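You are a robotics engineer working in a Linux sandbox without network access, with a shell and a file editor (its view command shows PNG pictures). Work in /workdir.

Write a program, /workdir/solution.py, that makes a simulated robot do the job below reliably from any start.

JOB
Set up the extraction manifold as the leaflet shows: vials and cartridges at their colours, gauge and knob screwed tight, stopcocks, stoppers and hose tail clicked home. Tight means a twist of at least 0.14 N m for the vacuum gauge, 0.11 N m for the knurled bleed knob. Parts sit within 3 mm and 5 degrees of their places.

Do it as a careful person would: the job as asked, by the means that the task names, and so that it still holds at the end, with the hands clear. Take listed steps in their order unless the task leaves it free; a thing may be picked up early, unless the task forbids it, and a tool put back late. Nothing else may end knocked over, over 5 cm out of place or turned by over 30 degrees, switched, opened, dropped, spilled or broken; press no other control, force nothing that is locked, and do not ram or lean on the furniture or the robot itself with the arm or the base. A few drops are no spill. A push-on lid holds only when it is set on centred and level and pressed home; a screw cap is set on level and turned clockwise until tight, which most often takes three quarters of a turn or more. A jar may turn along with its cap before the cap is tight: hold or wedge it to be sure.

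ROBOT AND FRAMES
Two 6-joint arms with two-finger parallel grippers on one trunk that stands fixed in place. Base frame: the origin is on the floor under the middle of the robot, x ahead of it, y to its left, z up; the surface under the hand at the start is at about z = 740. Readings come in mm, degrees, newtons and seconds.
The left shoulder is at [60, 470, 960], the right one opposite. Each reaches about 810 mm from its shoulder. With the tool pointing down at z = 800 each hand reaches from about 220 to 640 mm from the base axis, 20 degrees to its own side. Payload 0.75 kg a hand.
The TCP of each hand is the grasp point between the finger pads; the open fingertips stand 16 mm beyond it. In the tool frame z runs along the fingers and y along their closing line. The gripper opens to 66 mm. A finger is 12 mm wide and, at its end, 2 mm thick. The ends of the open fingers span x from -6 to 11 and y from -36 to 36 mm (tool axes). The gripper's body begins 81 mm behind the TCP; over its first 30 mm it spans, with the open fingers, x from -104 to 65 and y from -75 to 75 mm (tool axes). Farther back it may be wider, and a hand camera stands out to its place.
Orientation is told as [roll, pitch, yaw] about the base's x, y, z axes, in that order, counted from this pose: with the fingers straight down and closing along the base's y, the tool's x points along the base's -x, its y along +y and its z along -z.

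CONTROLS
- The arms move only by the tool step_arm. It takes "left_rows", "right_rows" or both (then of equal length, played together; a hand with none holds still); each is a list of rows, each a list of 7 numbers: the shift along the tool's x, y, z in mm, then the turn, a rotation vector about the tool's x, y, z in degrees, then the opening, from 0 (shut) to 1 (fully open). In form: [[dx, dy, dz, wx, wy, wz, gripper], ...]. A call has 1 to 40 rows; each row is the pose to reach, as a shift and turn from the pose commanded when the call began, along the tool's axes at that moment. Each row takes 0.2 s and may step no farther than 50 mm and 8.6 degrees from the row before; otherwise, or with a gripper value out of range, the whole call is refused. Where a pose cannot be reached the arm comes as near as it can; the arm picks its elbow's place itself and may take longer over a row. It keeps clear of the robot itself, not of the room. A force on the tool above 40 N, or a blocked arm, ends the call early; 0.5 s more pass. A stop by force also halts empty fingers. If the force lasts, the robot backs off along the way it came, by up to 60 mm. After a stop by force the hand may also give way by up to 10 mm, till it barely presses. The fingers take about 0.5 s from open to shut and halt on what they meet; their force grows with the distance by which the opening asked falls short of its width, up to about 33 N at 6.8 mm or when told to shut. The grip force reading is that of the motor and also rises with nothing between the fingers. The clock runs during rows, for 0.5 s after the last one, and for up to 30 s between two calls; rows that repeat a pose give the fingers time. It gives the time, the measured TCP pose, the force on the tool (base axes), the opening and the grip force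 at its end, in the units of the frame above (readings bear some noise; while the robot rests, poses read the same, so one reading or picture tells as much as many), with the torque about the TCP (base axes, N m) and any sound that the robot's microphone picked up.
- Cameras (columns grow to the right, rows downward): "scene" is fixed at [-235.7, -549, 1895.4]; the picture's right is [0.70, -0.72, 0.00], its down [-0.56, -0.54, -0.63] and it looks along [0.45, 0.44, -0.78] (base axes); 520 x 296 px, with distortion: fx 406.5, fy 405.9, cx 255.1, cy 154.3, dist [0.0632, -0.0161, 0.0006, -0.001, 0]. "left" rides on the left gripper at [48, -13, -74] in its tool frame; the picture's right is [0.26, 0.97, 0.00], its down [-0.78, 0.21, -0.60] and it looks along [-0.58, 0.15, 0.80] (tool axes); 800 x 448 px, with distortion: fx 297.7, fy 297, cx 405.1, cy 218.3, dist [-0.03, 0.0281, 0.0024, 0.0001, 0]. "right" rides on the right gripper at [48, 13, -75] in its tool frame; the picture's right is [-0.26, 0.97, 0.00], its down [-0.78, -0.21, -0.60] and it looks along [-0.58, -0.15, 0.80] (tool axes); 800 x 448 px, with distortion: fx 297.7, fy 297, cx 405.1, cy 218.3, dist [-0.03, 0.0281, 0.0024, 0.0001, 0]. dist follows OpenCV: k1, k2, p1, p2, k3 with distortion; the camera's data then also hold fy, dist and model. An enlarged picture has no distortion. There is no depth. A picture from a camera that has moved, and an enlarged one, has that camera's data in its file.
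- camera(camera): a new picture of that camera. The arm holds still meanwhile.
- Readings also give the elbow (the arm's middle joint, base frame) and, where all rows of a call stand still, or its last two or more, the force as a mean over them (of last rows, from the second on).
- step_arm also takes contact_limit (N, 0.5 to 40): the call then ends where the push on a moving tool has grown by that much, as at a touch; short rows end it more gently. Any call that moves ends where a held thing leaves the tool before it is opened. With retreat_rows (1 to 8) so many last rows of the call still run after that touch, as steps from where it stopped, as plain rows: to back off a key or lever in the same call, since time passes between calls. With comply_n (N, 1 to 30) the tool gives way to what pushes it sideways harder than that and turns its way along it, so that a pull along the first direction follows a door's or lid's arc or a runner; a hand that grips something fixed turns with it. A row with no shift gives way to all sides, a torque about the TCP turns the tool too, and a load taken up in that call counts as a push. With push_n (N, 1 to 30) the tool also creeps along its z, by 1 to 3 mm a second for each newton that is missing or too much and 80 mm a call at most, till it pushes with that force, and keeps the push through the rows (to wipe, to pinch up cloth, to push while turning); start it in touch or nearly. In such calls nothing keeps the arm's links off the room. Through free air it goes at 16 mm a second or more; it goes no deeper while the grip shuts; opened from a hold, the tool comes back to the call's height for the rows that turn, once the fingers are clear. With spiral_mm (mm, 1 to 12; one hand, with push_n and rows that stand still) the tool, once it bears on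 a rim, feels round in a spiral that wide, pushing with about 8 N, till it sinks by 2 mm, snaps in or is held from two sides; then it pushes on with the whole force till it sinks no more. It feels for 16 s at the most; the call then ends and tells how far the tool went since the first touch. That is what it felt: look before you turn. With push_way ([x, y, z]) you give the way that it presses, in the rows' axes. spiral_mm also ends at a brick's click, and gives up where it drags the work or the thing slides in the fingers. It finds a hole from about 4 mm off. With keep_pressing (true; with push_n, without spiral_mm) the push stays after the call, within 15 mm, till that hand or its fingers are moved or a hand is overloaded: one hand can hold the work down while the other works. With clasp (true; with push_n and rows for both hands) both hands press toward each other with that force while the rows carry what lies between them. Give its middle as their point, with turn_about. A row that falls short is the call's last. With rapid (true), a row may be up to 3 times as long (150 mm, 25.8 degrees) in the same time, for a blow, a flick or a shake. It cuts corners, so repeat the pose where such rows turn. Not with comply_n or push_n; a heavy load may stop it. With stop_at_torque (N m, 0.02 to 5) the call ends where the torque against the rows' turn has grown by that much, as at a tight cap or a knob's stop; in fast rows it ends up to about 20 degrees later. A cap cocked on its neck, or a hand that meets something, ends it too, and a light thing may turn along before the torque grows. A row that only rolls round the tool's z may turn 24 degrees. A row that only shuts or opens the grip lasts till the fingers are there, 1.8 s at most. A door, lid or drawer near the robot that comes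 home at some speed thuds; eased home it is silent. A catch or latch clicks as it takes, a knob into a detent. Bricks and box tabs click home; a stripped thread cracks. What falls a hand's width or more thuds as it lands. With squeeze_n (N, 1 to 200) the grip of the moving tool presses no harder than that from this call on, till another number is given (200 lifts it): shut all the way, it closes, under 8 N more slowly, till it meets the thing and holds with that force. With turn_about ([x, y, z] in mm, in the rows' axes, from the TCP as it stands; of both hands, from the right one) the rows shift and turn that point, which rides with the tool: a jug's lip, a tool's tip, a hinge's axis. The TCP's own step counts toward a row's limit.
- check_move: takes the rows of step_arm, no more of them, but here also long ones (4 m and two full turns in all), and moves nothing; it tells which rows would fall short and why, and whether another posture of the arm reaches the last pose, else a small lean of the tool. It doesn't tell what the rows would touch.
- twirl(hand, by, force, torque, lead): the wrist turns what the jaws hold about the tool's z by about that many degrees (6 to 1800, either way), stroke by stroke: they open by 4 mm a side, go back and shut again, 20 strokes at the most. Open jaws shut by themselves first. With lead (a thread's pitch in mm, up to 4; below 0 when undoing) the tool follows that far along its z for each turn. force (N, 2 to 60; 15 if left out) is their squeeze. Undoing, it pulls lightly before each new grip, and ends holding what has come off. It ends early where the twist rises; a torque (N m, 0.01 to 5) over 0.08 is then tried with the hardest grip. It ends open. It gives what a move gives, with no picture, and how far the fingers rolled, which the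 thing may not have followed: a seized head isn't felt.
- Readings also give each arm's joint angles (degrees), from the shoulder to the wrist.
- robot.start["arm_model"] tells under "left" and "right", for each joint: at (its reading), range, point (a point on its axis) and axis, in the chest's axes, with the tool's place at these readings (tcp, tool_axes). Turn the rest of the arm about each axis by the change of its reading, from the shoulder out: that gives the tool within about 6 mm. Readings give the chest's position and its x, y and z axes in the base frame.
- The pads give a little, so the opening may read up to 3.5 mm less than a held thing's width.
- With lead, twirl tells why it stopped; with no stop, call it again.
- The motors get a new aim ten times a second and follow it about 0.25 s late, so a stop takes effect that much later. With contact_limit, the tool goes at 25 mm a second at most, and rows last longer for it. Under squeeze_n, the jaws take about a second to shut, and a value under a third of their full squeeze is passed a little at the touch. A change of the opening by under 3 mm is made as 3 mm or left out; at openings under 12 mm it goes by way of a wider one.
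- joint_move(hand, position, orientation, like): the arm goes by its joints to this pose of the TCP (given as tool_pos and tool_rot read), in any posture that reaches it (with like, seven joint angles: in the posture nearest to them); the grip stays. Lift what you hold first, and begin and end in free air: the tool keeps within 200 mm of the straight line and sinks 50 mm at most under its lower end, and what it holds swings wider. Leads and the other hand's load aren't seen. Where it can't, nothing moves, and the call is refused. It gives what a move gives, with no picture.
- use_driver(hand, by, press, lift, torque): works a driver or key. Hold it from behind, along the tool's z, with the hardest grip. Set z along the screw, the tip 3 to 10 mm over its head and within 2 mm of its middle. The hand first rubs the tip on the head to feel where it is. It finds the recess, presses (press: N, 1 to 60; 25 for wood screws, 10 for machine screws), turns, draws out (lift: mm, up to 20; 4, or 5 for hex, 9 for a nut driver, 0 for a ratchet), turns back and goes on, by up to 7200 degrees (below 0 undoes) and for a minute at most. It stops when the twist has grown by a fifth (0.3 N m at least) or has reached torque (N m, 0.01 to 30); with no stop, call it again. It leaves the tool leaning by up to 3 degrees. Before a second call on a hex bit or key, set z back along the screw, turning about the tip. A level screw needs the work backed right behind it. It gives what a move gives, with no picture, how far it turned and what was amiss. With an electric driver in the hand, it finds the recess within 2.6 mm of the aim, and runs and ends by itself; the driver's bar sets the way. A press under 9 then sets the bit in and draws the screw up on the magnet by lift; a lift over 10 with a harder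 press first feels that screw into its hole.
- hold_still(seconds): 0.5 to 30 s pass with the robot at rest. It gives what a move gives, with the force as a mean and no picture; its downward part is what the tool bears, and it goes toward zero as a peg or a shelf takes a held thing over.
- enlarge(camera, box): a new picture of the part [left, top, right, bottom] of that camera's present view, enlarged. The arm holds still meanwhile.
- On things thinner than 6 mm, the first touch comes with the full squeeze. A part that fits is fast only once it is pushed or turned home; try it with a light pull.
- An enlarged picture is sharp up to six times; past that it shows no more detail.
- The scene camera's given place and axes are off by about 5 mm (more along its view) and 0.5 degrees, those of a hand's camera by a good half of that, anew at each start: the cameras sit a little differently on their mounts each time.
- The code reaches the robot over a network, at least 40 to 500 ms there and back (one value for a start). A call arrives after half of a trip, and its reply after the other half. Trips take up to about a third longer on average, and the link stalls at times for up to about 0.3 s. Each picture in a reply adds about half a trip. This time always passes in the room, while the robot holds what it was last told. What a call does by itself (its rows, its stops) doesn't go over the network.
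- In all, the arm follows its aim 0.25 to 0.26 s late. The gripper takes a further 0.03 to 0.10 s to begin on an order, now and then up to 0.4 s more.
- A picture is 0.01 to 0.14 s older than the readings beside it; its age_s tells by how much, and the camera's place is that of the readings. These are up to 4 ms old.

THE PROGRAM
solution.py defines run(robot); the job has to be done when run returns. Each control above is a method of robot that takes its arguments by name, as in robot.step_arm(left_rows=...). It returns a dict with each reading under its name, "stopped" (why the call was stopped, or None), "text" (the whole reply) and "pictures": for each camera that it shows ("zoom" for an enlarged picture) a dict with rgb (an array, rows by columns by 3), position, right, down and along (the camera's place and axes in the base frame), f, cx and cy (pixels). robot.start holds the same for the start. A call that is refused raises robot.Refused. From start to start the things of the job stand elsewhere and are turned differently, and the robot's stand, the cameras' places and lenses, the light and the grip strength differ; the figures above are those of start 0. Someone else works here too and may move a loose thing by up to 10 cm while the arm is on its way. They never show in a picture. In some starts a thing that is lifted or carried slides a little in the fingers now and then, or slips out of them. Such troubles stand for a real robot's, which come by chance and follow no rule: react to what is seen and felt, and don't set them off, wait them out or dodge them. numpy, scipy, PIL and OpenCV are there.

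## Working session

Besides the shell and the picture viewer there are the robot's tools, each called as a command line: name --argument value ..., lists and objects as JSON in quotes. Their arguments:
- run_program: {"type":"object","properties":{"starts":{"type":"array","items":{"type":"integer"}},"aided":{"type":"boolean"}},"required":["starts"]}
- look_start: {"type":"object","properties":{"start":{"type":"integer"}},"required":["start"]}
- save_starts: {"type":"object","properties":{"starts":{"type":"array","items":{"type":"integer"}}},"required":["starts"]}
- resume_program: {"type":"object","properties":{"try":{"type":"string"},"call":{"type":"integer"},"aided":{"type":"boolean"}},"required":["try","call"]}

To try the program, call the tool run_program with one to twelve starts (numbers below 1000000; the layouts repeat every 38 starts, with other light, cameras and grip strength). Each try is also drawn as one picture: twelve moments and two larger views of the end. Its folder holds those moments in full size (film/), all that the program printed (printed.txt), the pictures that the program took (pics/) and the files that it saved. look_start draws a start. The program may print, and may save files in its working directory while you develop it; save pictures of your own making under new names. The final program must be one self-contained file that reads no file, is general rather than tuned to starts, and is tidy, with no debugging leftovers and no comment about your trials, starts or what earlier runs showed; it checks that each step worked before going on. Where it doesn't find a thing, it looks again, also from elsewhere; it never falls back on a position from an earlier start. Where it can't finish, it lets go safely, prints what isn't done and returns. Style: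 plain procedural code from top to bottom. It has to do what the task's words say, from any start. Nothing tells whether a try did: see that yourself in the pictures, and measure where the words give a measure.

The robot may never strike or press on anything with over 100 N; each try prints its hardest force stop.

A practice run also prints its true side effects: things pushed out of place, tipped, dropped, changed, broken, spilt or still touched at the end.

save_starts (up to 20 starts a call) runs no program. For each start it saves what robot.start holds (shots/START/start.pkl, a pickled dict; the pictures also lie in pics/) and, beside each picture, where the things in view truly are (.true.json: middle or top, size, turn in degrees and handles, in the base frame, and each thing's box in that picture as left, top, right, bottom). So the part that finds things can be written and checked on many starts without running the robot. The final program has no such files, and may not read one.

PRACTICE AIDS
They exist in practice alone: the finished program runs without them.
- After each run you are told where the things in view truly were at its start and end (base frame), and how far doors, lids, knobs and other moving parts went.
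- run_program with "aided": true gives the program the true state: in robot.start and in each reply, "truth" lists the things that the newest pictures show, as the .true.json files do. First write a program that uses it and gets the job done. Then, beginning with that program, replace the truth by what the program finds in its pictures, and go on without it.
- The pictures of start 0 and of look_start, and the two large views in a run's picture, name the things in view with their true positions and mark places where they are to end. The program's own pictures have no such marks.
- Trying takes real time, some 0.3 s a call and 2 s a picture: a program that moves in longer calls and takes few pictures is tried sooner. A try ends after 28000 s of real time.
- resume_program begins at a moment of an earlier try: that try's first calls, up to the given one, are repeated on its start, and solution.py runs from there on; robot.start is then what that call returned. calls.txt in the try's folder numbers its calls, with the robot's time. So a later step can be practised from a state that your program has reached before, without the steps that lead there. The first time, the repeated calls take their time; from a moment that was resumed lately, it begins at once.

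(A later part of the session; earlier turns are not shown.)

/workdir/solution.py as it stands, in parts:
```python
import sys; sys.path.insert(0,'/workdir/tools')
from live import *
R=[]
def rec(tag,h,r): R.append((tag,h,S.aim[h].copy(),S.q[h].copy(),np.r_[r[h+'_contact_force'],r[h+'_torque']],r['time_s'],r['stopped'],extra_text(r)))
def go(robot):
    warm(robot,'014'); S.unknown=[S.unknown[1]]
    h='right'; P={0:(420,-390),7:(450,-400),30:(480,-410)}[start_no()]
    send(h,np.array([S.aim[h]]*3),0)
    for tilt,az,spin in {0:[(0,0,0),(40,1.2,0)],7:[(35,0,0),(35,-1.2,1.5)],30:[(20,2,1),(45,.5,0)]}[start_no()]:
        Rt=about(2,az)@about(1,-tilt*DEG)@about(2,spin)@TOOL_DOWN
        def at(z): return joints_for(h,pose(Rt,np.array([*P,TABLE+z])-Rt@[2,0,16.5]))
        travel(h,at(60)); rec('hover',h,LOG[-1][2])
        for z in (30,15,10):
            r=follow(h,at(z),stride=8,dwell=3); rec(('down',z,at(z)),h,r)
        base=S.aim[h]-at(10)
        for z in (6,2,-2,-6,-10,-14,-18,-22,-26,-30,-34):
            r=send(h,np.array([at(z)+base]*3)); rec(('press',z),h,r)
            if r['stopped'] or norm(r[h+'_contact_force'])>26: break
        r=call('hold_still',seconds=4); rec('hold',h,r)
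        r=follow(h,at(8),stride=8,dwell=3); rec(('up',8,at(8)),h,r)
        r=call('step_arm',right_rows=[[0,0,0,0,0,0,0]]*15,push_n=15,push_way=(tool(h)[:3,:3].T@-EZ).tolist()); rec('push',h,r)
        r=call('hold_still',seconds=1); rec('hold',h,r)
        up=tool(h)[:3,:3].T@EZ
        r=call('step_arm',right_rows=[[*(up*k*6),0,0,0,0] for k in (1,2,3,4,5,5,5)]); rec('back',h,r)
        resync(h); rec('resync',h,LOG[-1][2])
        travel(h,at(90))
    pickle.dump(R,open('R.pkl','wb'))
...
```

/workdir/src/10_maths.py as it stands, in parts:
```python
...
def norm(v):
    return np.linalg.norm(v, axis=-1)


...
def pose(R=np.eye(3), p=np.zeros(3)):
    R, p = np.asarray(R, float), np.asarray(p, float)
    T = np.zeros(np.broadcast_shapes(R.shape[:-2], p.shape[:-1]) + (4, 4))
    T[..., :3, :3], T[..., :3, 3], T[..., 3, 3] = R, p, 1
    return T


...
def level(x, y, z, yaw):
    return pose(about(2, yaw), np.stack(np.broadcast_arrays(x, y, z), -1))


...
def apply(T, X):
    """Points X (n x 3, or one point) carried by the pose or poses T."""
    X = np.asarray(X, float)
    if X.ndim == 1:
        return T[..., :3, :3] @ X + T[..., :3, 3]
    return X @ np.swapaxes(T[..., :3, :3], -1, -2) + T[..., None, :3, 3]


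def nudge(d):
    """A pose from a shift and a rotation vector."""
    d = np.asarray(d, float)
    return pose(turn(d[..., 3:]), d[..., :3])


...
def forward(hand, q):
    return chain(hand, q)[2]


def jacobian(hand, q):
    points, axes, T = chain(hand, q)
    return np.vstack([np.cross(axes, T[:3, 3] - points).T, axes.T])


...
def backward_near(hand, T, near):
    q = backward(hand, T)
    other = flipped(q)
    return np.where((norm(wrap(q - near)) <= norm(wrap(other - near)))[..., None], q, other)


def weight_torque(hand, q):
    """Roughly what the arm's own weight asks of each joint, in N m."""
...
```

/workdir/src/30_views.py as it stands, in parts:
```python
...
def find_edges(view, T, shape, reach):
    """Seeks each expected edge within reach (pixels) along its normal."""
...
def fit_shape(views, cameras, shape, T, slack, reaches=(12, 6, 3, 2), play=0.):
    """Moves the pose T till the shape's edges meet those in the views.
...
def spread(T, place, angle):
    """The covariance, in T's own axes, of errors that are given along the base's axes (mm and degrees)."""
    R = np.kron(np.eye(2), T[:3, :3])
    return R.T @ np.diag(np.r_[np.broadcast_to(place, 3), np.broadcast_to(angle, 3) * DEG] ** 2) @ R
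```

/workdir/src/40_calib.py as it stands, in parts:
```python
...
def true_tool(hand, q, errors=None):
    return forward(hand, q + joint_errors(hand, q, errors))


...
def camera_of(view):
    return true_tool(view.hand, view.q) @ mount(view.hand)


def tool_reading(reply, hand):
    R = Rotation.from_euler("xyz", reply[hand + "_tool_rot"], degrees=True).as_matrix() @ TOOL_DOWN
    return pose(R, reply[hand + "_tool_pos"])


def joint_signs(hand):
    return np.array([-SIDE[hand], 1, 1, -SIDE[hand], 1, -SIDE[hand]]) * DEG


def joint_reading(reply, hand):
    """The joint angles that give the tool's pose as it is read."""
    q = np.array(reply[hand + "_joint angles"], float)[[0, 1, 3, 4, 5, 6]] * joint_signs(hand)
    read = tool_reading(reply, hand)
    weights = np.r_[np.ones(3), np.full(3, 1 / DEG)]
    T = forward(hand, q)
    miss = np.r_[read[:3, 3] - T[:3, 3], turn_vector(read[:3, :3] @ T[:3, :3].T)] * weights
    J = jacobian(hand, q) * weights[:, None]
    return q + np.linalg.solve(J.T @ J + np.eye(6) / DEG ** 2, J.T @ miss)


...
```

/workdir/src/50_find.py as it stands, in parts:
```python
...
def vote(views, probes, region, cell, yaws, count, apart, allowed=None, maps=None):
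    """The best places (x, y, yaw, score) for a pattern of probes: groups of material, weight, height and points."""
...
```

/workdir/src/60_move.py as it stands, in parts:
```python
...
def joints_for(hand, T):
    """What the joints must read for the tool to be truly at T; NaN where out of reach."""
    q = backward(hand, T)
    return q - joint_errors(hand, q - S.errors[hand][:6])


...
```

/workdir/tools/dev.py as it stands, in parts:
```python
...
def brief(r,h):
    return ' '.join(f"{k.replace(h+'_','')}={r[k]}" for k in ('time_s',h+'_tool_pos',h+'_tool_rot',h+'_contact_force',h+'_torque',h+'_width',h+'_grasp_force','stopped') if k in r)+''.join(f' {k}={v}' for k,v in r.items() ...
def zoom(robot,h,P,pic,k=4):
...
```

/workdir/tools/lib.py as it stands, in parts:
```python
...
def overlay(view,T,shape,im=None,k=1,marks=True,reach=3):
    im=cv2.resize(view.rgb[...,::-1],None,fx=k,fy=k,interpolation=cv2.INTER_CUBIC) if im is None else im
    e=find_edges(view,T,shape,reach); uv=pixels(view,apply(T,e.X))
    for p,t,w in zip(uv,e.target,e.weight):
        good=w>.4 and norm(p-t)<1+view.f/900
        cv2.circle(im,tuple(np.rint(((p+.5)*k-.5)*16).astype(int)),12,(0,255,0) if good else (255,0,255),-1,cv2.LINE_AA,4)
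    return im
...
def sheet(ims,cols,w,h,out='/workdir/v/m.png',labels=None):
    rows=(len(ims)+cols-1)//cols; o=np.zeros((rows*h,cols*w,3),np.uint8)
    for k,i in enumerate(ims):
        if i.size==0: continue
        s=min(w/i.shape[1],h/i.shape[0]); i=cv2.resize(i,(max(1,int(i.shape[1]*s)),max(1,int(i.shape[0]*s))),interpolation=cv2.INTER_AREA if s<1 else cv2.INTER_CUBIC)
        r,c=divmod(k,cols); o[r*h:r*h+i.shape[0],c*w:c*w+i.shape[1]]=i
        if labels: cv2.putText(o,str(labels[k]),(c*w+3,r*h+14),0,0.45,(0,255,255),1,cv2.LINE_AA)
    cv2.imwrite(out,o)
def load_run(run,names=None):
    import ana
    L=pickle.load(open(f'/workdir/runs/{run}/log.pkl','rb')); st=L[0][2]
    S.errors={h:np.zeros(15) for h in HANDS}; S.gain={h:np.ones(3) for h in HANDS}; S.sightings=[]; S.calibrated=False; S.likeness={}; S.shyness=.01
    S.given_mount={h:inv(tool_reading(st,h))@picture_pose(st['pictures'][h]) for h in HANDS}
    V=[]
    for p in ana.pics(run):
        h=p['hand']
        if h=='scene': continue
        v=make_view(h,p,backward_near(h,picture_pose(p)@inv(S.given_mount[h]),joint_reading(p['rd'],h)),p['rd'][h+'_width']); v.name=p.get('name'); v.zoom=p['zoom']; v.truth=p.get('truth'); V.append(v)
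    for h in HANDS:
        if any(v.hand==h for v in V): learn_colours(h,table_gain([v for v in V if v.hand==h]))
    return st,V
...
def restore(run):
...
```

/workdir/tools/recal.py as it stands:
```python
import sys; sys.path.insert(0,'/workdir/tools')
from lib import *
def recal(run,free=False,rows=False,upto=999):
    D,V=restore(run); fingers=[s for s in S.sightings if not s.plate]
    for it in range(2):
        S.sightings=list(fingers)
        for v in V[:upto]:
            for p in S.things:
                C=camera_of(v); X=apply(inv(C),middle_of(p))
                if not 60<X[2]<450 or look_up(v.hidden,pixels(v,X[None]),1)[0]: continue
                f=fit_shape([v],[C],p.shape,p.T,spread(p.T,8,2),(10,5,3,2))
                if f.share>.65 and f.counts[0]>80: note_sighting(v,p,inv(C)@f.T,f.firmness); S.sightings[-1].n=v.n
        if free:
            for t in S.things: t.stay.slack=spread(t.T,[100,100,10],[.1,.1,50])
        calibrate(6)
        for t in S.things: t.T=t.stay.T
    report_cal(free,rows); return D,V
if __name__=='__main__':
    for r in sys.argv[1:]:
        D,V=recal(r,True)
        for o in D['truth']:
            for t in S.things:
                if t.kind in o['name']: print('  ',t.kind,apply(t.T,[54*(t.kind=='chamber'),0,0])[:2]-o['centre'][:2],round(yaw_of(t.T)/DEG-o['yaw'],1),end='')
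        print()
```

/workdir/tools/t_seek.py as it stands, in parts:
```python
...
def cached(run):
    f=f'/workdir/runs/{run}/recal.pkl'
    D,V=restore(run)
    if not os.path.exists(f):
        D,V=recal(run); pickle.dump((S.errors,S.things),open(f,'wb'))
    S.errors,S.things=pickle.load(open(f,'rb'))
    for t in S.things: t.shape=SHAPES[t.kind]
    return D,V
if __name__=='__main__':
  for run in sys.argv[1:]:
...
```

```bash
cd /workdir && cat > tools/mock.py <<'E'
"""dev: a kinematic stand-in for the robot, to catch plain errors"""
import sys; sys.path.insert(0,'/workdir/tools')
from lib import *
class Mock:
    class Refused(Exception): pass
    def __init__(s,n):
        s.start=pickle.load(open(f'/workdir/shots/{n}/start.pkl','rb')); s.t=0
        s.q={h:joint_reading(s.start,h) for h in HANDS}; s.aim=dict(s.q); s.w={h:66. for h in HANDS}; s.stop={h:0. for h in HANDS}
    def reply(s):
        r=dict(time_s=s.t,stopped=None,text='',pictures={})
        for h in HANDS:
            T=forward(h,s.q[h]); r[h+'_tool_pos']=T[:3,3].round(1); r[h+'_tool_rot']=Rotation.from_matrix(T[:3,:3]@TOOL_DOWN).as_euler('xyz',degrees=True).round(1)
            r[h+'_joint angles']=np.insert(s.q[h]/joint_signs(h),2,0).round(1); r[h+'_width']=s.w[h]; r[h+'_contact_force']=[0,0,0]; r[h+'_torque']=[0,0,0]; r[h+'_grasp_force']=0
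        return r
    def go(s,h,aim):
        s.aim[h]=aim; sag,fr=lag(h,s.q[h]); s.q[h]=np.clip(s.q[h],aim-sag-fr,aim-sag+fr); s.t+=.2
    def step_arm(s,left_rows=None,right_rows=None,**k):
        text=''
        for h,rows in(('left',left_rows),('right',right_rows)):
            if rows is None: continue
            assert 1<=len(rows)<=40; T0=forward(h,s.aim[h]); rows=np.array(rows,float); d=np.diff(np.vstack([np.zeros(7),rows]),axis=0)
            assert np.isfinite(rows).all() and norm(d[:,:3]).max()<=50 and norm(d[:,3:6]).max()<=8.6 and 0<=rows[:,6].min() and rows[:,6].max()<=1
            for r in rows:
                a=backward_near(h,T0@nudge(r[:6]*[1,1,1,DEG,DEG,DEG]),s.aim[h])
                if not np.isfinite(a).all(): text='out of reach'; break
                s.go(h,a); s.w[h]=max(r[6]*66,s.stop[h])
        s.t+=.8; return {**s.reply(),'text':text}
    def joint_move(s,hand,position,orientation,like=None):
        s.go(hand,backward_near(hand,pose(Rotation.from_euler('xyz',orientation,degrees=True).as_matrix()@TOOL_DOWN,position),s.q[hand])); return s.reply()
    def hold_still(s,seconds): s.t+=seconds; return s.reply()
    def twirl(s,**k): return s.reply()
    def check_move(s,**k): return s.reply()
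    def camera(s,camera,name=None,z=1):
        p=dict(s.start['pictures'][camera]); T=forward(camera,s.q[camera])@S.given_mount[camera]; s.t+=.6
        p.update(position=T[:3,3],right=T[:3,0],down=T[:3,1],along=T[:3,2]); return {'pictures':{name or camera:p}}
    def enlarge(s,camera,box):
        assert 0<=box[0]<box[2]<=800 and 0<=box[1]<box[3]<=448,box
        return s.camera(camera,'zoom')
if __name__=='__main__':
    n=int(sys.argv[1]); os.makedirs(f'/tmp/m_start{n}',exist_ok=True); os.chdir(f'/tmp/m_start{n}'); os.system('rm -f notes.txt')
    G={}; exec(compile(open('/workdir/solution.py').read(),'solution.py','exec'),G); m=Mock(n); G['run'](m); print('mock time',round(m.t))
E
sed -i 's/S.unknown=\[S.unknown\[1\]\]/S.unknown[0].shape[0]=block(700,800,0,835,(540,100))/' solution.py && for n in 0 7 30; do python tools/mock.py $n; done
```

```text
cpu 1 calls 49
mock time 97
cpu 1 calls 49
mock time 98
cpu 1 calls 54
mock time 113
```

run_program --starts '[0,7,30]' --aided true

```text
start 0: the program ran to its end; ended at 84 s after 37 calls; force stops 1, the hardest at 40 N; side effects: none; picture: runs/017_start0/film.png
truly, at the start (base frame, mm): glass manifold chamber middle [436.0, 187.0, 797.0], turned 65.0 degrees; vial carrier middle [283.0, 522.0, 788.0], turned -91.0 degrees; manifold cover middle [618.0, 541.0, 772.0], turned -147.0 degrees; red collection vial middle [382.0, 501.0, 786.0], turned 145.0 degrees; red extraction cartridge middle [442.0, -133.0, 790.0], turned -95.0 degrees; yellow collection vial middle [409.0, 657.0, 786.0], turned 171.0 degrees; yellow extraction cartridge middle [667.0, -170.0, 782.0], turned 42.0 degrees; green collection vial middle [391.0, 412.0, 786.0], turned -88.0 degrees; green extraction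 cartridge middle [544.0, -97.0, 782.0], turned -31.0 degrees; blue collection vial middle [448.0, 540.0, 786.0], turned -27.0 degrees; blue extraction cartridge middle [535.0, -164.0, 782.0], turned -137.0 degrees; stopcock middle [382.0, -84.0, 769.0], turned -95.0 degrees; stopcock middle [378.0, -127.0, 769.0], turned -95.0 degrees; stopcock middle [375.0, -171.0, 769.0], turned -95.0 degrees; stopcock middle [556.0, -351.0, 745.0], turned -31.0 degrees; port stopper middle [326.0, -79.0, 763.0], turned -95.0 degrees
truly, at the end (base frame, mm): glass manifold chamber middle [436.0, 187.0, 797.0], turned 65.0 degrees; vial carrier middle [283.0, 522.0, 788.0], turned -91.0 degrees; manifold cover middle [618.0, 541.0, 772.0], turned -147.0 degrees; red collection vial middle [382.0, 501.0, 786.0], turned 145.0 degrees; red extraction cartridge middle [442.0, -133.0, 790.0], turned -95.0 degrees; yellow collection vial middle [409.0, 657.0, 786.0], turned 171.0 degrees; yellow extraction cartridge middle [667.0, -170.0, 782.0], turned 42.0 degrees; green collection vial middle [391.0, 412.0, 786.0], turned -88.0 degrees; green extraction cartridge middle [544.0, -97.0, 782.0], turned -31.0 degrees; blue collection vial middle [448.0, 540.0, 786.0], turned -27.0 degrees; blue extraction cartridge middle [535.0, -164.0, 782.0], turned -137.0 degrees; stopcock middle [382.0, -84.0, 769.0], turned -95.0 degrees; stopcock middle [378.0, -127.0, 769.0], turned -95.0 degrees; stopcock middle [375.0, -171.0, 769.0], turned -95.0 degrees; stopcock middle [556.0, -351.0, 745.0], turned -31.0 degrees; port stopper middle [326.0, -79.0, 763.0], turned -95.0 degrees
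cpu 1 calls 37

start 7: the program ran to its end; ended at 91 s after 37 calls; force stops 1, the hardest at 40 N; side effects: none; picture: runs/017_start7/film.png
truly, at the start (base frame, mm): glass manifold chamber middle [466.0, 190.0, 797.0], turned 81.0 degrees; vial carrier middle [277.0, 497.0, 788.0], turned -94.0 degrees; manifold cover middle [598.0, 540.0, 772.0], turned -175.0 degrees; red collection vial middle [331.0, 306.0, 786.0], turned 161.0 degrees; red extraction cartridge middle [596.0, -146.0, 782.0], turned -31.0 degrees; yellow collection vial middle [383.0, 694.0, 786.0], turned -167.0 degrees; yellow extraction cartridge middle [505.0, -221.0, 790.0], turned -90.0 degrees; green collection vial middle [480.0, 438.0, 786.0], turned 24.0 degrees; green extraction cartridge middle [536.0, 2.0, 752.0], turned -6.0 degrees; blue collection vial middle [391.0, 642.0, 786.0], turned -112.0 degrees; blue extraction cartridge middle [573.0, -215.0, 782.0], turned 83.0 degrees; stopcock middle [419.0, -48.0, 745.0], turned 92.0 degrees; stopcock middle [441.0, -133.0, 769.0], turned -90.0 degrees; stopcock middle [441.0, -177.0, 769.0], turned -90.0 degrees; stopcock middle [559.0, -289.0, 745.0], turned 14.0 degrees; port stopper middle [387.0, -27.0, 746.0], turned 10.0 degrees
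truly, at the end (base frame, mm): glass manifold chamber middle [466.0, 190.0, 797.0], turned 81.0 degrees; vial carrier middle [277.0, 497.0, 788.0], turned -94.0 degrees; manifold cover middle [598.0, 540.0, 772.0], turned -175.0 degrees; red collection vial middle [331.0, 306.0, 786.0], turned 161.0 degrees; red extraction cartridge middle [596.0, -146.0, 782.0], turned -31.0 degrees; yellow collection vial middle [383.0, 694.0, 786.0], turned -167.0 degrees; yellow extraction cartridge middle [505.0, -221.0, 790.0], turned -90.0 degrees; green collection vial middle [480.0, 438.0, 786.0], turned 24.0 degrees; green extraction cartridge middle [536.0, 2.0, 752.0], turned -6.0 degrees; blue collection vial middle [391.0, 642.0, 786.0], turned -112.0 degrees; blue extraction cartridge middle [573.0, -215.0, 782.0], turned 83.0 degrees; stopcock middle [559.0, -289.0, 745.0], turned 14.0 degrees; port stopper middle [387.0, -27.0, 746.0], turned 10.0 degrees; port stopper middle [385.0, -133.0, 763.0], turned -90.0 degrees; vacuum gauge middle [332.0, -243.0, 776.0], turned -178.0 degrees; knurled bleed knob middle [316.0, -138.0, 770.0], turned 163.0 degrees
cpu 1 calls 37

start 30: the program ran to its end; ended at 19 s after 8 calls; force stops 0; side effects: none; picture: runs/017_start30/film.png
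truly, at the start (base frame, mm): glass manifold chamber middle [542.0, 192.0, 797.0], turned -82.0 degrees; vial carrier middle [338.0, 483.0, 788.0], turned -88.0 degrees; manifold cover middle [598.0, 540.0, 772.0], turned -101.0 degrees; red collection vial middle [455.0, 484.0, 786.0], turned -14.0 degrees; red extraction cartridge middle [555.0, -133.0, 790.0], turned -90.0 degrees; yellow collection vial middle [425.0, 603.0, 786.0], turned -9.0 degrees; yellow extraction cartridge middle [562.0, -299.0, 782.0], turned 50.0 degrees; green collection vial middle [394.0, 301.0, 786.0], turned 9.0 degrees; green extraction cartridge middle [582.0, -23.0, 752.0], turned -5.0 degrees; blue collection vial middle [485.0, 562.0, 786.0], turned 34.0 degrees; blue extraction cartridge middle [615.0, -184.0, 782.0], turned -85.0 degrees; stopcock middle [491.0, -41.0, 745.0], turned 163.0 degrees; stopcock middle [491.0, -133.0, 769.0], turned -90.0 degrees; stopcock middle [491.0, -177.0, 769.0], turned -90.0 degrees; stopcock middle [491.0, -221.0, 769.0], turned -90.0 degrees; port stopper middle [407.0, -8.0, 746.0], turned 177.0 degrees
truly, at the end (base frame, mm): glass manifold chamber middle [542.0, 192.0, 797.0], turned -82.0 degrees; vial carrier middle [338.0, 483.0, 788.0], turned -88.0 degrees; manifold cover middle [598.0, 540.0, 772.0], turned -101.0 degrees; red collection vial middle [455.0, 484.0, 786.0], turned -14.0 degrees; red extraction cartridge middle [555.0, -133.0, 790.0], turned -90.0 degrees; yellow collection vial middle [425.0, 603.0, 786.0], turned -9.0 degrees; yellow extraction cartridge middle [562.0, -299.0, 782.0], turned 50.0 degrees; green collection vial middle [394.0, 301.0, 786.0], turned 9.0 degrees; green extraction cartridge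 middle [582.0, -23.0, 752.0], turned -5.0 degrees; blue collection vial middle [485.0, 562.0, 786.0], turned 34.0 degrees; blue extraction cartridge middle [615.0, -184.0, 782.0], turned -85.0 degrees; stopcock middle [491.0, -41.0, 745.0], turned 163.0 degrees; stopcock middle [491.0, -133.0, 769.0], turned -90.0 degrees; stopcock middle [491.0, -177.0, 769.0], turned -90.0 degrees; stopcock middle [491.0, -221.0, 769.0], turned -90.0 degrees; port stopper middle [407.0, -8.0, 746.0], turned 177.0 degrees
         ~~^^^^^^^^^^^^
  File "solution.py", line 12, in go
    travel(h,at(60)); rec('hover',h,LOG[-1][2])
    ~~~~~~^^^^^^^^^^
  File "/workdir/src/65_room.py", line 157, in travel
    raise Trouble(f"the {hand} arm was stopped on its way: {reply['stopped']}")
lib.Trouble: the right arm was stopped on its way: out of reach

cpu 1 calls 8
```

```bash
cd /workdir && cat > tools/t_stiff.py <<'E'
import sys; sys.path.insert(0,'/workdir/tools')
from lib import *
for n in (0,7):
    restore(f'017_start{n}'); R=pickle.load(open(f'/workdir/runs/017_start{n}/R.pkl','rb'))
    for tag,h,aim,q,F,t,st,tx in R:
        T=true_tool(h,q); tip=apply(T,[2,0,16.5])-[0,0,TABLE]; tau=jacobian(h,q).T@np.r_[F[:3]/1000,F[3:]]
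        miss=tip+[0,0,TABLE]-apply(true_tool(h,tag[2]),[2,0,16.5]) if len(tag)==3 else ''
        print(f'{t:.0f}',tag[:2] if type(tag)==tuple else tag,tip.round(1),F[:3],'lead',(aim-q)/DEG,'tau',tau,miss,(st or '')[:60], tx[:150] if tag=='push' else '')
D=pickle.load(open('/workdir/runs/017_start30/log.pkl','rb')); r=D['log'][-2][2]; print(r['text'][:300],r['right_joint angles'],r['right_tool_pos'])
E
python tools/t_stiff.py
```

```text
16 hover [ 417.9 -389.1   59.5] [-2.5 -0.4 -1.7] lead [-0.16 -1.07 -0.46 -0.13 -0.17 -0.05] tau [ 0.07  1.04  1.44 -0.02  0.55 -0.03]   
19 ('down', 30) [ 419.6 -391.1   28.9] [-1.3 -0.4 -3.3] lead [ 0.11 -1.32 -0.2   0.09 -0.1   0.06] tau [-0.03  1.16  0.93 -0.04 -0.02 -0.01] [-0.41 -1.09 -1.09]  
21 ('down', 15) [ 419.  -390.7   14. ] [ 0.6  0.5 -2.9] lead [-0.04 -1.24 -0.34  0.28  0.   -0.26] tau [ 0.15  0.67 -0.03  0.05 -0.4  -0.02] [-1.01 -0.68 -0.99]  
23 ('down', 10) [ 420.2 -389.8   10.3] [-0.3 -0.9 -2.1] lead [-0.12 -1.08 -0.27  0.27  0.06 -0.46] tau [-0.22  0.6   0.33 -0.2  -0.16 -0.07] [0.18 0.2  0.27]  
24 ('press', 6) [ 420.5 -389.7   10.4] [-3.1 -0.2  2. ] lead [-0.13 -0.47 -0.23  0.27 -0.53 -0.46] tau [ 0.24  0.1   1.21 -0.02  0.85 -0.08]   
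26 ('press', 2) [ 422.3 -389.3    8.3] [-3.2 -0.5  3.8] lead [-0.12 -0.16 -0.24  0.27 -0.32 -0.47] tau [ 0.1  -0.49  1.   -0.03  0.92 -0.05]   
27 ('press', -2) [ 422.5 -389.3    4.3] [-2.4 -0.9  4.6] lead [-0.13 -0.16 -0.26  0.27 -0.27 -0.43] tau [-0.13 -0.87  0.6  -0.08  0.82 -0.02]   
29 ('press', -6) [ 422.  -389.4    0.7] [-5.8 -1.2  8.3] lead [-0.13 -0.09 -0.25  0.3  -0.5  -0.44] tau [-0.03 -1.65  1.35  0.04  1.39  0.03]   
30 ('press', -10) [ 422.2 -389.5    0.6] [-6.8 -1.7 16.8] lead [-0.11  0.54 -0.31  0.31 -1.01 -0.44] tau [-0.13 -4.22  0.66  0.01  1.93  0.02]   
32 ('press', -14) [ 422.3 -389.6    0.5] [-14.4  -4.3  28. ] lead [-0.1   1.15 -0.33  0.32 -1.59 -0.44] tau [-0.49 -6.68  2.25 -0.09  3.57  0.01]   
36 hold [ 422.4 -389.6    0.4] [-14.6  -3.3  29.6] lead [-0.09  1.13 -0.31  0.31 -1.57 -0.43] tau [-0.11 -7.43  1.81  0.04  3.41  0.  ]   
38 ('up', 8) [ 421.4 -390.    10.1] [2.9 0.6 0.9] lead [-0.02 -0.84 -0.19  0.17 -0.05 -0.17] tau [ 0.02 -0.7  -1.25 -0.04 -0.38 -0.02] [1.35 0.   2.09]  
42 push [ 424.5 -389.7    0.4] [-5.3  0.2 19.2] lead [ 0.07 -2.3  -0.3   0.1   2.45 -0.07] tau [ 0.5  -5.68 -0.78  0.17  1.35 -0.04]   time_s: 42.4 | right joints allow a turn about the tool's z of: [160.0, -180.0]
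44 hold [ 424.4 -389.7    0.4] [-4.9 -0.3 19.5] lead [ 0.06 -2.29 -0.31  0.12  2.45 -0.03] tau [ 0.25 -5.79 -0.9   0.08  1.36  0.  ]   
46 back [ 417.6 -390.9   13.1] [ 3.3  0.1 -6.5] lead [ 0.02 -0.33 -0.29  0.06 -1.36 -0.04] tau [-0.18  1.44 -0.54 -0.11 -0.97 -0.02]   
47 resync [ 417.  -390.9   13.5] [-3.   0.1 -1.4] lead [ 0.02 -1.08 -0.23 -0.09 -0.21  0.1 ] tau [ 0.31  0.84  1.29  0.06  0.34 -0.06]   
55 hover [ 421.8 -390.3   59.5] [ 7.7 -0.9 -2.8] lead [ 0.07 -1.28  0.11 -0.03  0.04  0.31] tau [-0.76 -0.14 -2.61  0.62 -1.04 -0.02]   
58 ('down', 30) [ 418.9 -390.1   28.3] [-2.8  0.4 -2.5] lead [ 0.02 -1.27 -0.12  0.4   0.09 -0.01] tau [ 0.23  1.25  1.49 -0.4  -0.12  0.02] [-1.09 -0.12 -1.71]  
60 ('down', 15) [ 418.2 -390.    14.4] [-1.9  0.4 -3. ] lead [ 0.06 -1.06 -0.26  0.51 -0.   -0.17] tau [ 0.17  1.33  1.21 -0.31 -0.26  0.05] [-1.83  0.   -0.6 ]  
62 ('down', 10) [ 419.2 -389.4    9.3] [-2.5  0.3 -0.8] lead [-0.04 -1.18 -0.07  0.42 -0.04 -0.17] tau [ 0.23  0.72  1.15 -0.31  0.02  0.01] [-0.84  0.64 -0.68]  
64 ('press', 6) [ 420.8 -389.     9.9] [-4.7  1.7  4.1] lead [-0.08 -0.44 -0.1   0.64 -0.23 -0.48] tau [ 0.97 -0.4   1.56 -0.33  1.1  -0.01]   
65 ('press', 2) [ 420.7 -389.1    6.8] [-5.6 -0.6  4.3] lead [-0.03 -0.24 -0.23  0.62 -0.27 -0.59] tau [ 0.38 -0.22  1.89 -0.6   0.94 -0.04]   
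67 ('press', -2) [ 420.8 -388.9    5.5] [-9.4 -0.9 12.4] lead [-0.04  0.26 -0.38  0.89 -0.36 -0.69] tau [ 0.29 -2.21  2.39 -0.61  1.51  0.08]   
68 ('press', -6) [ 421.  -389.     5.2] [-18.7  -5.5  27.8] lead [ 0.09  0.87 -0.5   1.34 -0.72 -1.11] tau [-0.61 -5.51  4.15 -1.19  2.96  0.14]   
73 hold [ 421.  -389.     5.2] [-17.9  -5.5  29.3] lead [ 0.13  0.84 -0.48  1.32 -0.79 -1.04] tau [-0.69 -6.16  3.61 -0.99  3.09  0.16]   
75 ('up', 8) [ 420.4 -389.6    8.3] [-0.6  0.4 -1.6] lead [-0.11 -0.96 -0.12  0.1   0.21 -0.16] tau [ 0.08  0.59  0.42 -0.11 -0.28  0.01] [0.43 0.36 0.29]  
77 push [ 422.8 -389.8    5.6] [-2.4  0.9  1.6] lead [ 0.23 -1.93  0.08 -1.79 -0.23  2.62] tau [ 0.34 -0.11  0.79 -0.16  0.17  0.03]  stopped in row 5 (right hand): the force on the tool passed  time_s: 76.6 | right joints allow a turn about the tool's z of: [320.0, -20.0] | stops so far: 1, the hardest at 40 N | stopped in row 5 (right hand):
78 hold [ 422.7 -389.7    5.6] [-1.  -0.7  1.8] lead [ 0.25 -1.94  0.1  -1.71 -0.27  2.63] tau [-0.23 -0.47  0.1   0.01  0.13  0.02]   
81 back [ 420.8 -389.2   29.3] [ 7.5 -1.8 -7.5] lead [ 0.17  2.7  -0.42  3.7  -1.53 -4.46] tau [-1.3   1.01 -2.25  0.48 -1.9  -0.  ]   
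82 resync [ 420.7 -389.1   29.5] [ 1.2  0.4 -1.8] lead [ 0.02 -0.99 -0.2   0.09  0.05  0.3 ] tau [ 0.07  0.36 -0.25  0.   -0.29 -0.05]   
18 hover [ 449.2 -399.8   59. ] [ 2.6 -1.3 -1.6] lead [-0.15 -1.04 -0.31 -0.15 -0.12 -0.21] tau [-0.53  0.37 -0.45 -0.04  0.15 -0.03]   
21 ('down', 30) [ 449.9 -399.9   30. ] [ 0.7  0.6 -3.6] lead [-0.11 -0.97 -0.2  -0.58  0.01  0.54] tau [ 0.18  1.12  0.34 -0.03 -0.17 -0.03] [-0.13  0.12 -0.02]  
24 ('down', 15) [ 450.  -401.3   14.7] [ 2.  -0.6 -3.1] lead [ 0.18 -1.03 -0.22  0.21  0.02 -0.16] tau [-0.29  0.8  -0.18 -0.03  0.06 -0.06] [ 0.03 -1.27 -0.28]  
26 ('down', 10) [ 449.3 -399.6    9.3] [ 1.6  0.4 -1.9] lead [-0.18 -1.07 -0.21 -0.59  0.03  0.49] tau [ 0.08  0.53 -0.22 -0.02 -0.15  0.02] [-0.72  0.39 -0.66]  
28 ('press', 6) [ 451.1 -399.1   10.5] [-3.  -0.3  5.5] lead [-0.19 -0.23 -0.3  -0.84  0.18  0.7 ] tau [ 0.07 -1.26  0.45  0.07 -0.16  0.05]   
29 ('press', 2) [ 451.  -398.8    6.7] [-2.7 -1.   5.7] lead [-0.2  -0.18 -0.35 -0.54  0.14  0.54] tau [-0.19 -1.37  0.36  0.07 -0.04  0.03]   
31 ('press', -2) [ 450.4 -399.4    3.3] [-3.  -1.1  6.5] lead [-0.16  0.02 -0.5  -0.77  0.24  0.76] tau [-0.24 -1.58  0.38  0.08  0.03  0.01]   
32 ('press', -6) [ 451.4 -399.3    2.8] [-15.   -1.8  21.6] lead [-0.13  0.64 -0.61 -1.    0.4   0.9 ] tau [ 0.18 -4.76  2.85  0.2  -0.31 -0.02]   
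37 hold [ 451.4 -399.3    2.7] [-14.9  -2.3  21.9] lead [-0.13  0.62 -0.61 -0.97  0.39  0.84] tau [-0.01 -4.91  2.77  0.23 -0.21 -0.01]   
40 ('up', 8) [ 450.2 -399.8    8.4] [-0.8  0.5 -1.7] lead [ 0.12 -0.92 -0.18  0.77  0.21 -0.35] tau [ 0.13  0.52  0.39  0.06 -0.03  0.05] [0.23 0.16 0.39]  
42 push [ 451.5 -397.5    2.6] [-3.8  2.   4.3] lead [-0.01 -2.47 -0.18  5.03 -1.8  -4.98] tau [ 0.93 -1.17  0.4  -0.08 -0.01  0.03]  stopped in row 5 (right hand): the force on the tool passed  time_s: 41.6 | right joints allow a turn about the tool's z of: [0.0, -340.0] | stops so far: 1, the hardest at 40 N | stopped in row 5 (right hand): 
44 hold [ 451.5 -397.4    2.7] [-3.   1.9  2.1] lead [ 0.03 -2.45 -0.2   5.27 -1.8  -5.23] tau [ 0.85 -0.5   0.49 -0.08 -0.1   0.01]   
46 back [ 450.8 -400.2   26.8] [ 7.   0.8 -9.1] lead [ 0.17  2.93 -0.67 -5.03  2.71  5.15] tau [-0.12  2.06 -1.21 -0.1   0.25 -0.04]   
47 resync [ 450.3 -400.9   26.6] [-3.2 -0.2 -2.7] lead [ 0.02 -0.93 -0.2  -0.84  0.21  0.88] tau [ 0.08  1.41  1.81  0.07 -0.5  -0.03]   
54 hover [ 449.6 -400.2   58.8] [ 1.7  2.2 -2.1] lead [-0.03 -1.4  -0.24 -0.12  0.03  0.1 ] tau [ 0.66  0.57 -0.43  0.06 -0.45 -0.03]   
57 ('down', 30) [ 449.3 -400.9   29.7] [ 0.6 -0.4 -2.4] lead [ 0.08 -1.24 -0.27 -0.27 -0.03  0.1 ] tau [-0.16  0.83  0.25  0.   -0.17 -0.02] [-0.67 -0.9  -0.28]  
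60 ('down', 15) [ 450.1 -400.2   14.2] [ 1.4  0.3 -2.8] lead [-0.02 -1.41 -0.18 -0.    0.05 -0.1 ] tau [ 0.03  0.88 -0.03 -0.05 -0.3  -0.06] [ 0.08 -0.23 -0.82]  
62 ('down', 10) [ 450.1 -399.    10.3] [-2.2 -1.2 -1.4] lead [-0.05 -1.11 -0.27 -0.25  0.27  0.2 ] tau [-0.19  0.85  1.08  0.27  0.09 -0.02] [0.13 1.01 0.29]  
64 ('press', 6) [ 450.4 -399.5   10.4] [-2.5 -0.4  1.6] lead [ 0.03 -0.48 -0.35 -0.53 -0.08  0.74] tau [-0.14  0.1   0.96  0.26  0.74  0.02]   
65 ('press', 2) [ 451.9 -399.9    8.3] [-3.5 -1.5  4.3] lead [ 0.07 -0.26 -0.37 -0.18 -0.13  0.11] tau [-0.48 -0.65  1.1   0.16  1.19  0.01]   
67 ('press', -2) [ 451.3 -400.2    5.1] [-3.9 -2.5  4.9] lead [ 0.05 -0.09 -0.5  -0.21 -0.23  0.25] tau [-0.9  -0.65  1.41  0.15  1.51  0.03]   
68 ('press', -6) [ 450.6 -400.6    0.5] [-8.3 -3.8  7.3] lead [ 0.04 -0.19 -0.55 -0.26 -0.29  0.33] tau [-0.94 -0.69  2.85  0.44  2.17 -0.05]   
70 ('press', -10) [ 450.9 -400.2    0.1] [-10.3  -2.6  15.9] lead [-0.01  0.35 -0.62 -0.45 -0.62  0.5 ] tau [-0.36 -3.61  2.11  0.31  2.83 -0.06]   
72 ('press', -14) [ 451.1 -399.9   -0.2] [-18.8  -4.6  23.2] lead [-0.12  0.86 -0.71 -0.56 -1.02  0.72] tau [-0.52 -4.69  4.43  0.97  4.38 -0.04]   
77 hold [ 451.2 -399.9   -0.3] [-17.7  -3.6  22.5] lead [-0.16  0.76 -0.58 -0.58 -1.19  0.72] tau [-0.07 -4.69  3.97  0.76  4.08 -0.17]   
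79 ('up', 8) [ 449.  -400.6    9.3] [-2.8 -0.6 -0.2] lead [-0.08 -0.97 -0.51  0.02 -0.05 -0.13] tau [-0.06  0.76  1.31  0.28  0.56 -0.05] [-0.96 -0.57  1.3 ]  
83 push [ 450.3 -398.8   -0.1] [-18.8  -2.7  20.8] lead [-0.27 -2.53 -0.16  1.08  0.92 -1.96] tau [ 0.33 -3.92  4.48  1.06  3.96 -0.14]   time_s: 83.0 | right joints allow a turn about the tool's z of: [120.0, -220.0] | stops so far: 1, the hardest at 40 N
85 hold [ 450.3 -398.9   -0.2] [-17.2  -2.5  21.6] lead [-0.24 -2.55 -0.11  1.    0.88 -1.96] tau [ 0.36 -4.55  3.71  0.78  3.78 -0.18]   
87 back [ 449.5 -399.9   12.4] [ 6.2  2.5 -7.9] lead [-0.06 -0.67 -0.1  -0.78 -0.69  1.18] tau [ 0.68  1.37 -1.78 -0.2  -2.    0.01]   
88 resync [ 449.3 -400.    12.4] [ 1.2  0.9 -1.5] lead [ 0.03 -1.19 -0.24 -0.27  0.07  0.15] tau [ 0.21  0.36 -0.28 -0.05 -0.21  0.  ]   
time_s: 18.1
left_tool_pos: [270.5, 560.7, 1079.9]
left_tool_rot: [-0.1, 0.1, 28.7]
left_contact_force: [1.4, 0.2, 0.4]
left_torque: [0.02, 0.14, 0.03]
left_width: 65.9
left_grasp_force: 0.1
left_joint angles: [-23.4, -24.4, 0.0, 110.2, 0.1, 94.3, 5.3]
left_elbow: [-4.0, 442.0, 1258.1]
right_tool_po [-2.1, 30.3, 0.0, 95.6, 22.3, 65.2, 175.1] [477.5, -416.2, 828.0]
```

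```bash
cd /workdir && cat > tools/t_stiff2.py <<'E'
import sys; sys.path.insert(0,'/workdir/tools')
from lib import *
X=[]
for n in (0,7):
    restore(f'017_start{n}'); R=pickle.load(open(f'/workdir/runs/017_start{n}/R.pkl','rb'))
    for tag,h,aim,q,F,t,st,tx in R:
        if tag=='push': bad=True
        if tag in('resync','hover'): bad=False
        if not bad: X.append(((aim-q)/DEG,jacobian(h,q).T@np.r_[F[:3]/1000,F[3:]],weight_torque(h,q)))
L,T,W=map(np.array,zip(*X))
for j in range(6):
    A=np.c_[L[:,j],W[:,j]]; c=np.linalg.lstsq(A,T[:,j],rcond=None)[0]; A2=np.c_[T[:,j],W[:,j]]; c2=np.linalg.lstsq(A2,L[:,j],rcond=None)[0]
    print(j+1,'deg/Nm',round(-1/c[0],3),round(-c2[0],3),'sag',round(-c[1]/c[0],3),round(c2[1],3),'res',np.std(A@c-T[:,j]).round(2),'W',W[:,j].min().round(2),W[:,j].max().round(2))
E
python tools/t_stiff2.py
cat > tools/t_leaf.py <<'E'
import sys; sys.path.insert(0,'/workdir/tools')
from t_seek import *
ims=[]
for run in ('014_start0','014_start7','014_start30'):
    D,V=cached(run); W=[v for v in V if not v.tag and v.f<600]; t=time.time()
    probes=[(s,w,z+TABLE,p) for s,w,z,p in PATTERNS['leaflet']]
    P=vote(W,probes,np.array([[560,-200],[860,500.]]),5,np.arange(-130,-49,3)*DEG,2,40)
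    print(run,[(round(x),round(y),round(a/DEG),round(s,2)) for x,y,a,s in P],round(time.time()-t,1))
    x,y,a,s=P[0]; T=level(x,y,TABLE+132.3,a)@pose(LEAFLET_LEAN)
    n=[len(find_edges(v,inv(camera_of(v))@T,SHAPES['leaflet'],5).X)/v.f for v in W]; U=[W[k] for k in np.argsort(n)[-3:]]
    f=fit_shape(U,[camera_of(v) for v in U],SHAPES['leaflet'],T,spread(T,20,4),(20,10,5,3),3); print(f.share,f.counts,f.T[:3,3],f.T[:3,2])
    ims+=[overlay(v,inv(camera_of(v))@f.T,SHAPES['leaflet']) for v in U[1:]]
sheet(ims,3,500,280)
E
rm -f v/m.png; python tools/t_leaf.py
```

```text
1 deg/Nm 2.073 0.038 sag 0.0 0.0 res 0.36 W 0.0 0.0
2 deg/Nm 0.344 0.303 sag -0.143 -0.135 res 0.82 W 4.59 6.22
3 deg/Nm 0.159 0.093 sag -0.073 -0.108 res 0.92 W 1.41 2.66
4 deg/Nm 2.569 0.89 sag 1.502 -0.665 res 0.24 W -0.26 0.28
5 deg/Nm 0.361 0.315 sag -0.348 -0.294 res 0.52 W -0.48 0.08
6 deg/Nm 30.965 2.891 sag 14.972 -3.095 res 0.05 W -0.05 0.0
014_start0 [(725, 200, -100, 1.15), (730, 255, -100, 1.1)] 0.4
0.6870837212385892 [123  91 124] [727.86 200.05 872.78] [-0.86  0.14  0.5 ]
014_start7 [(695, 185, -103, 1.01), (705, 230, -103, 0.97)] 0.3
0.3721654240489987 [ 78  88 145] [696.26 181.17 877.43] [-0.87  0.2   0.45]
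014_start30 [(815, 305, -82, 0.94), (810, 355, -82, 0.94)] 0.3
0.3732417968531949 [91 42 61] [811.38 304.67 878.89] [-0.87 -0.16  0.47]
```

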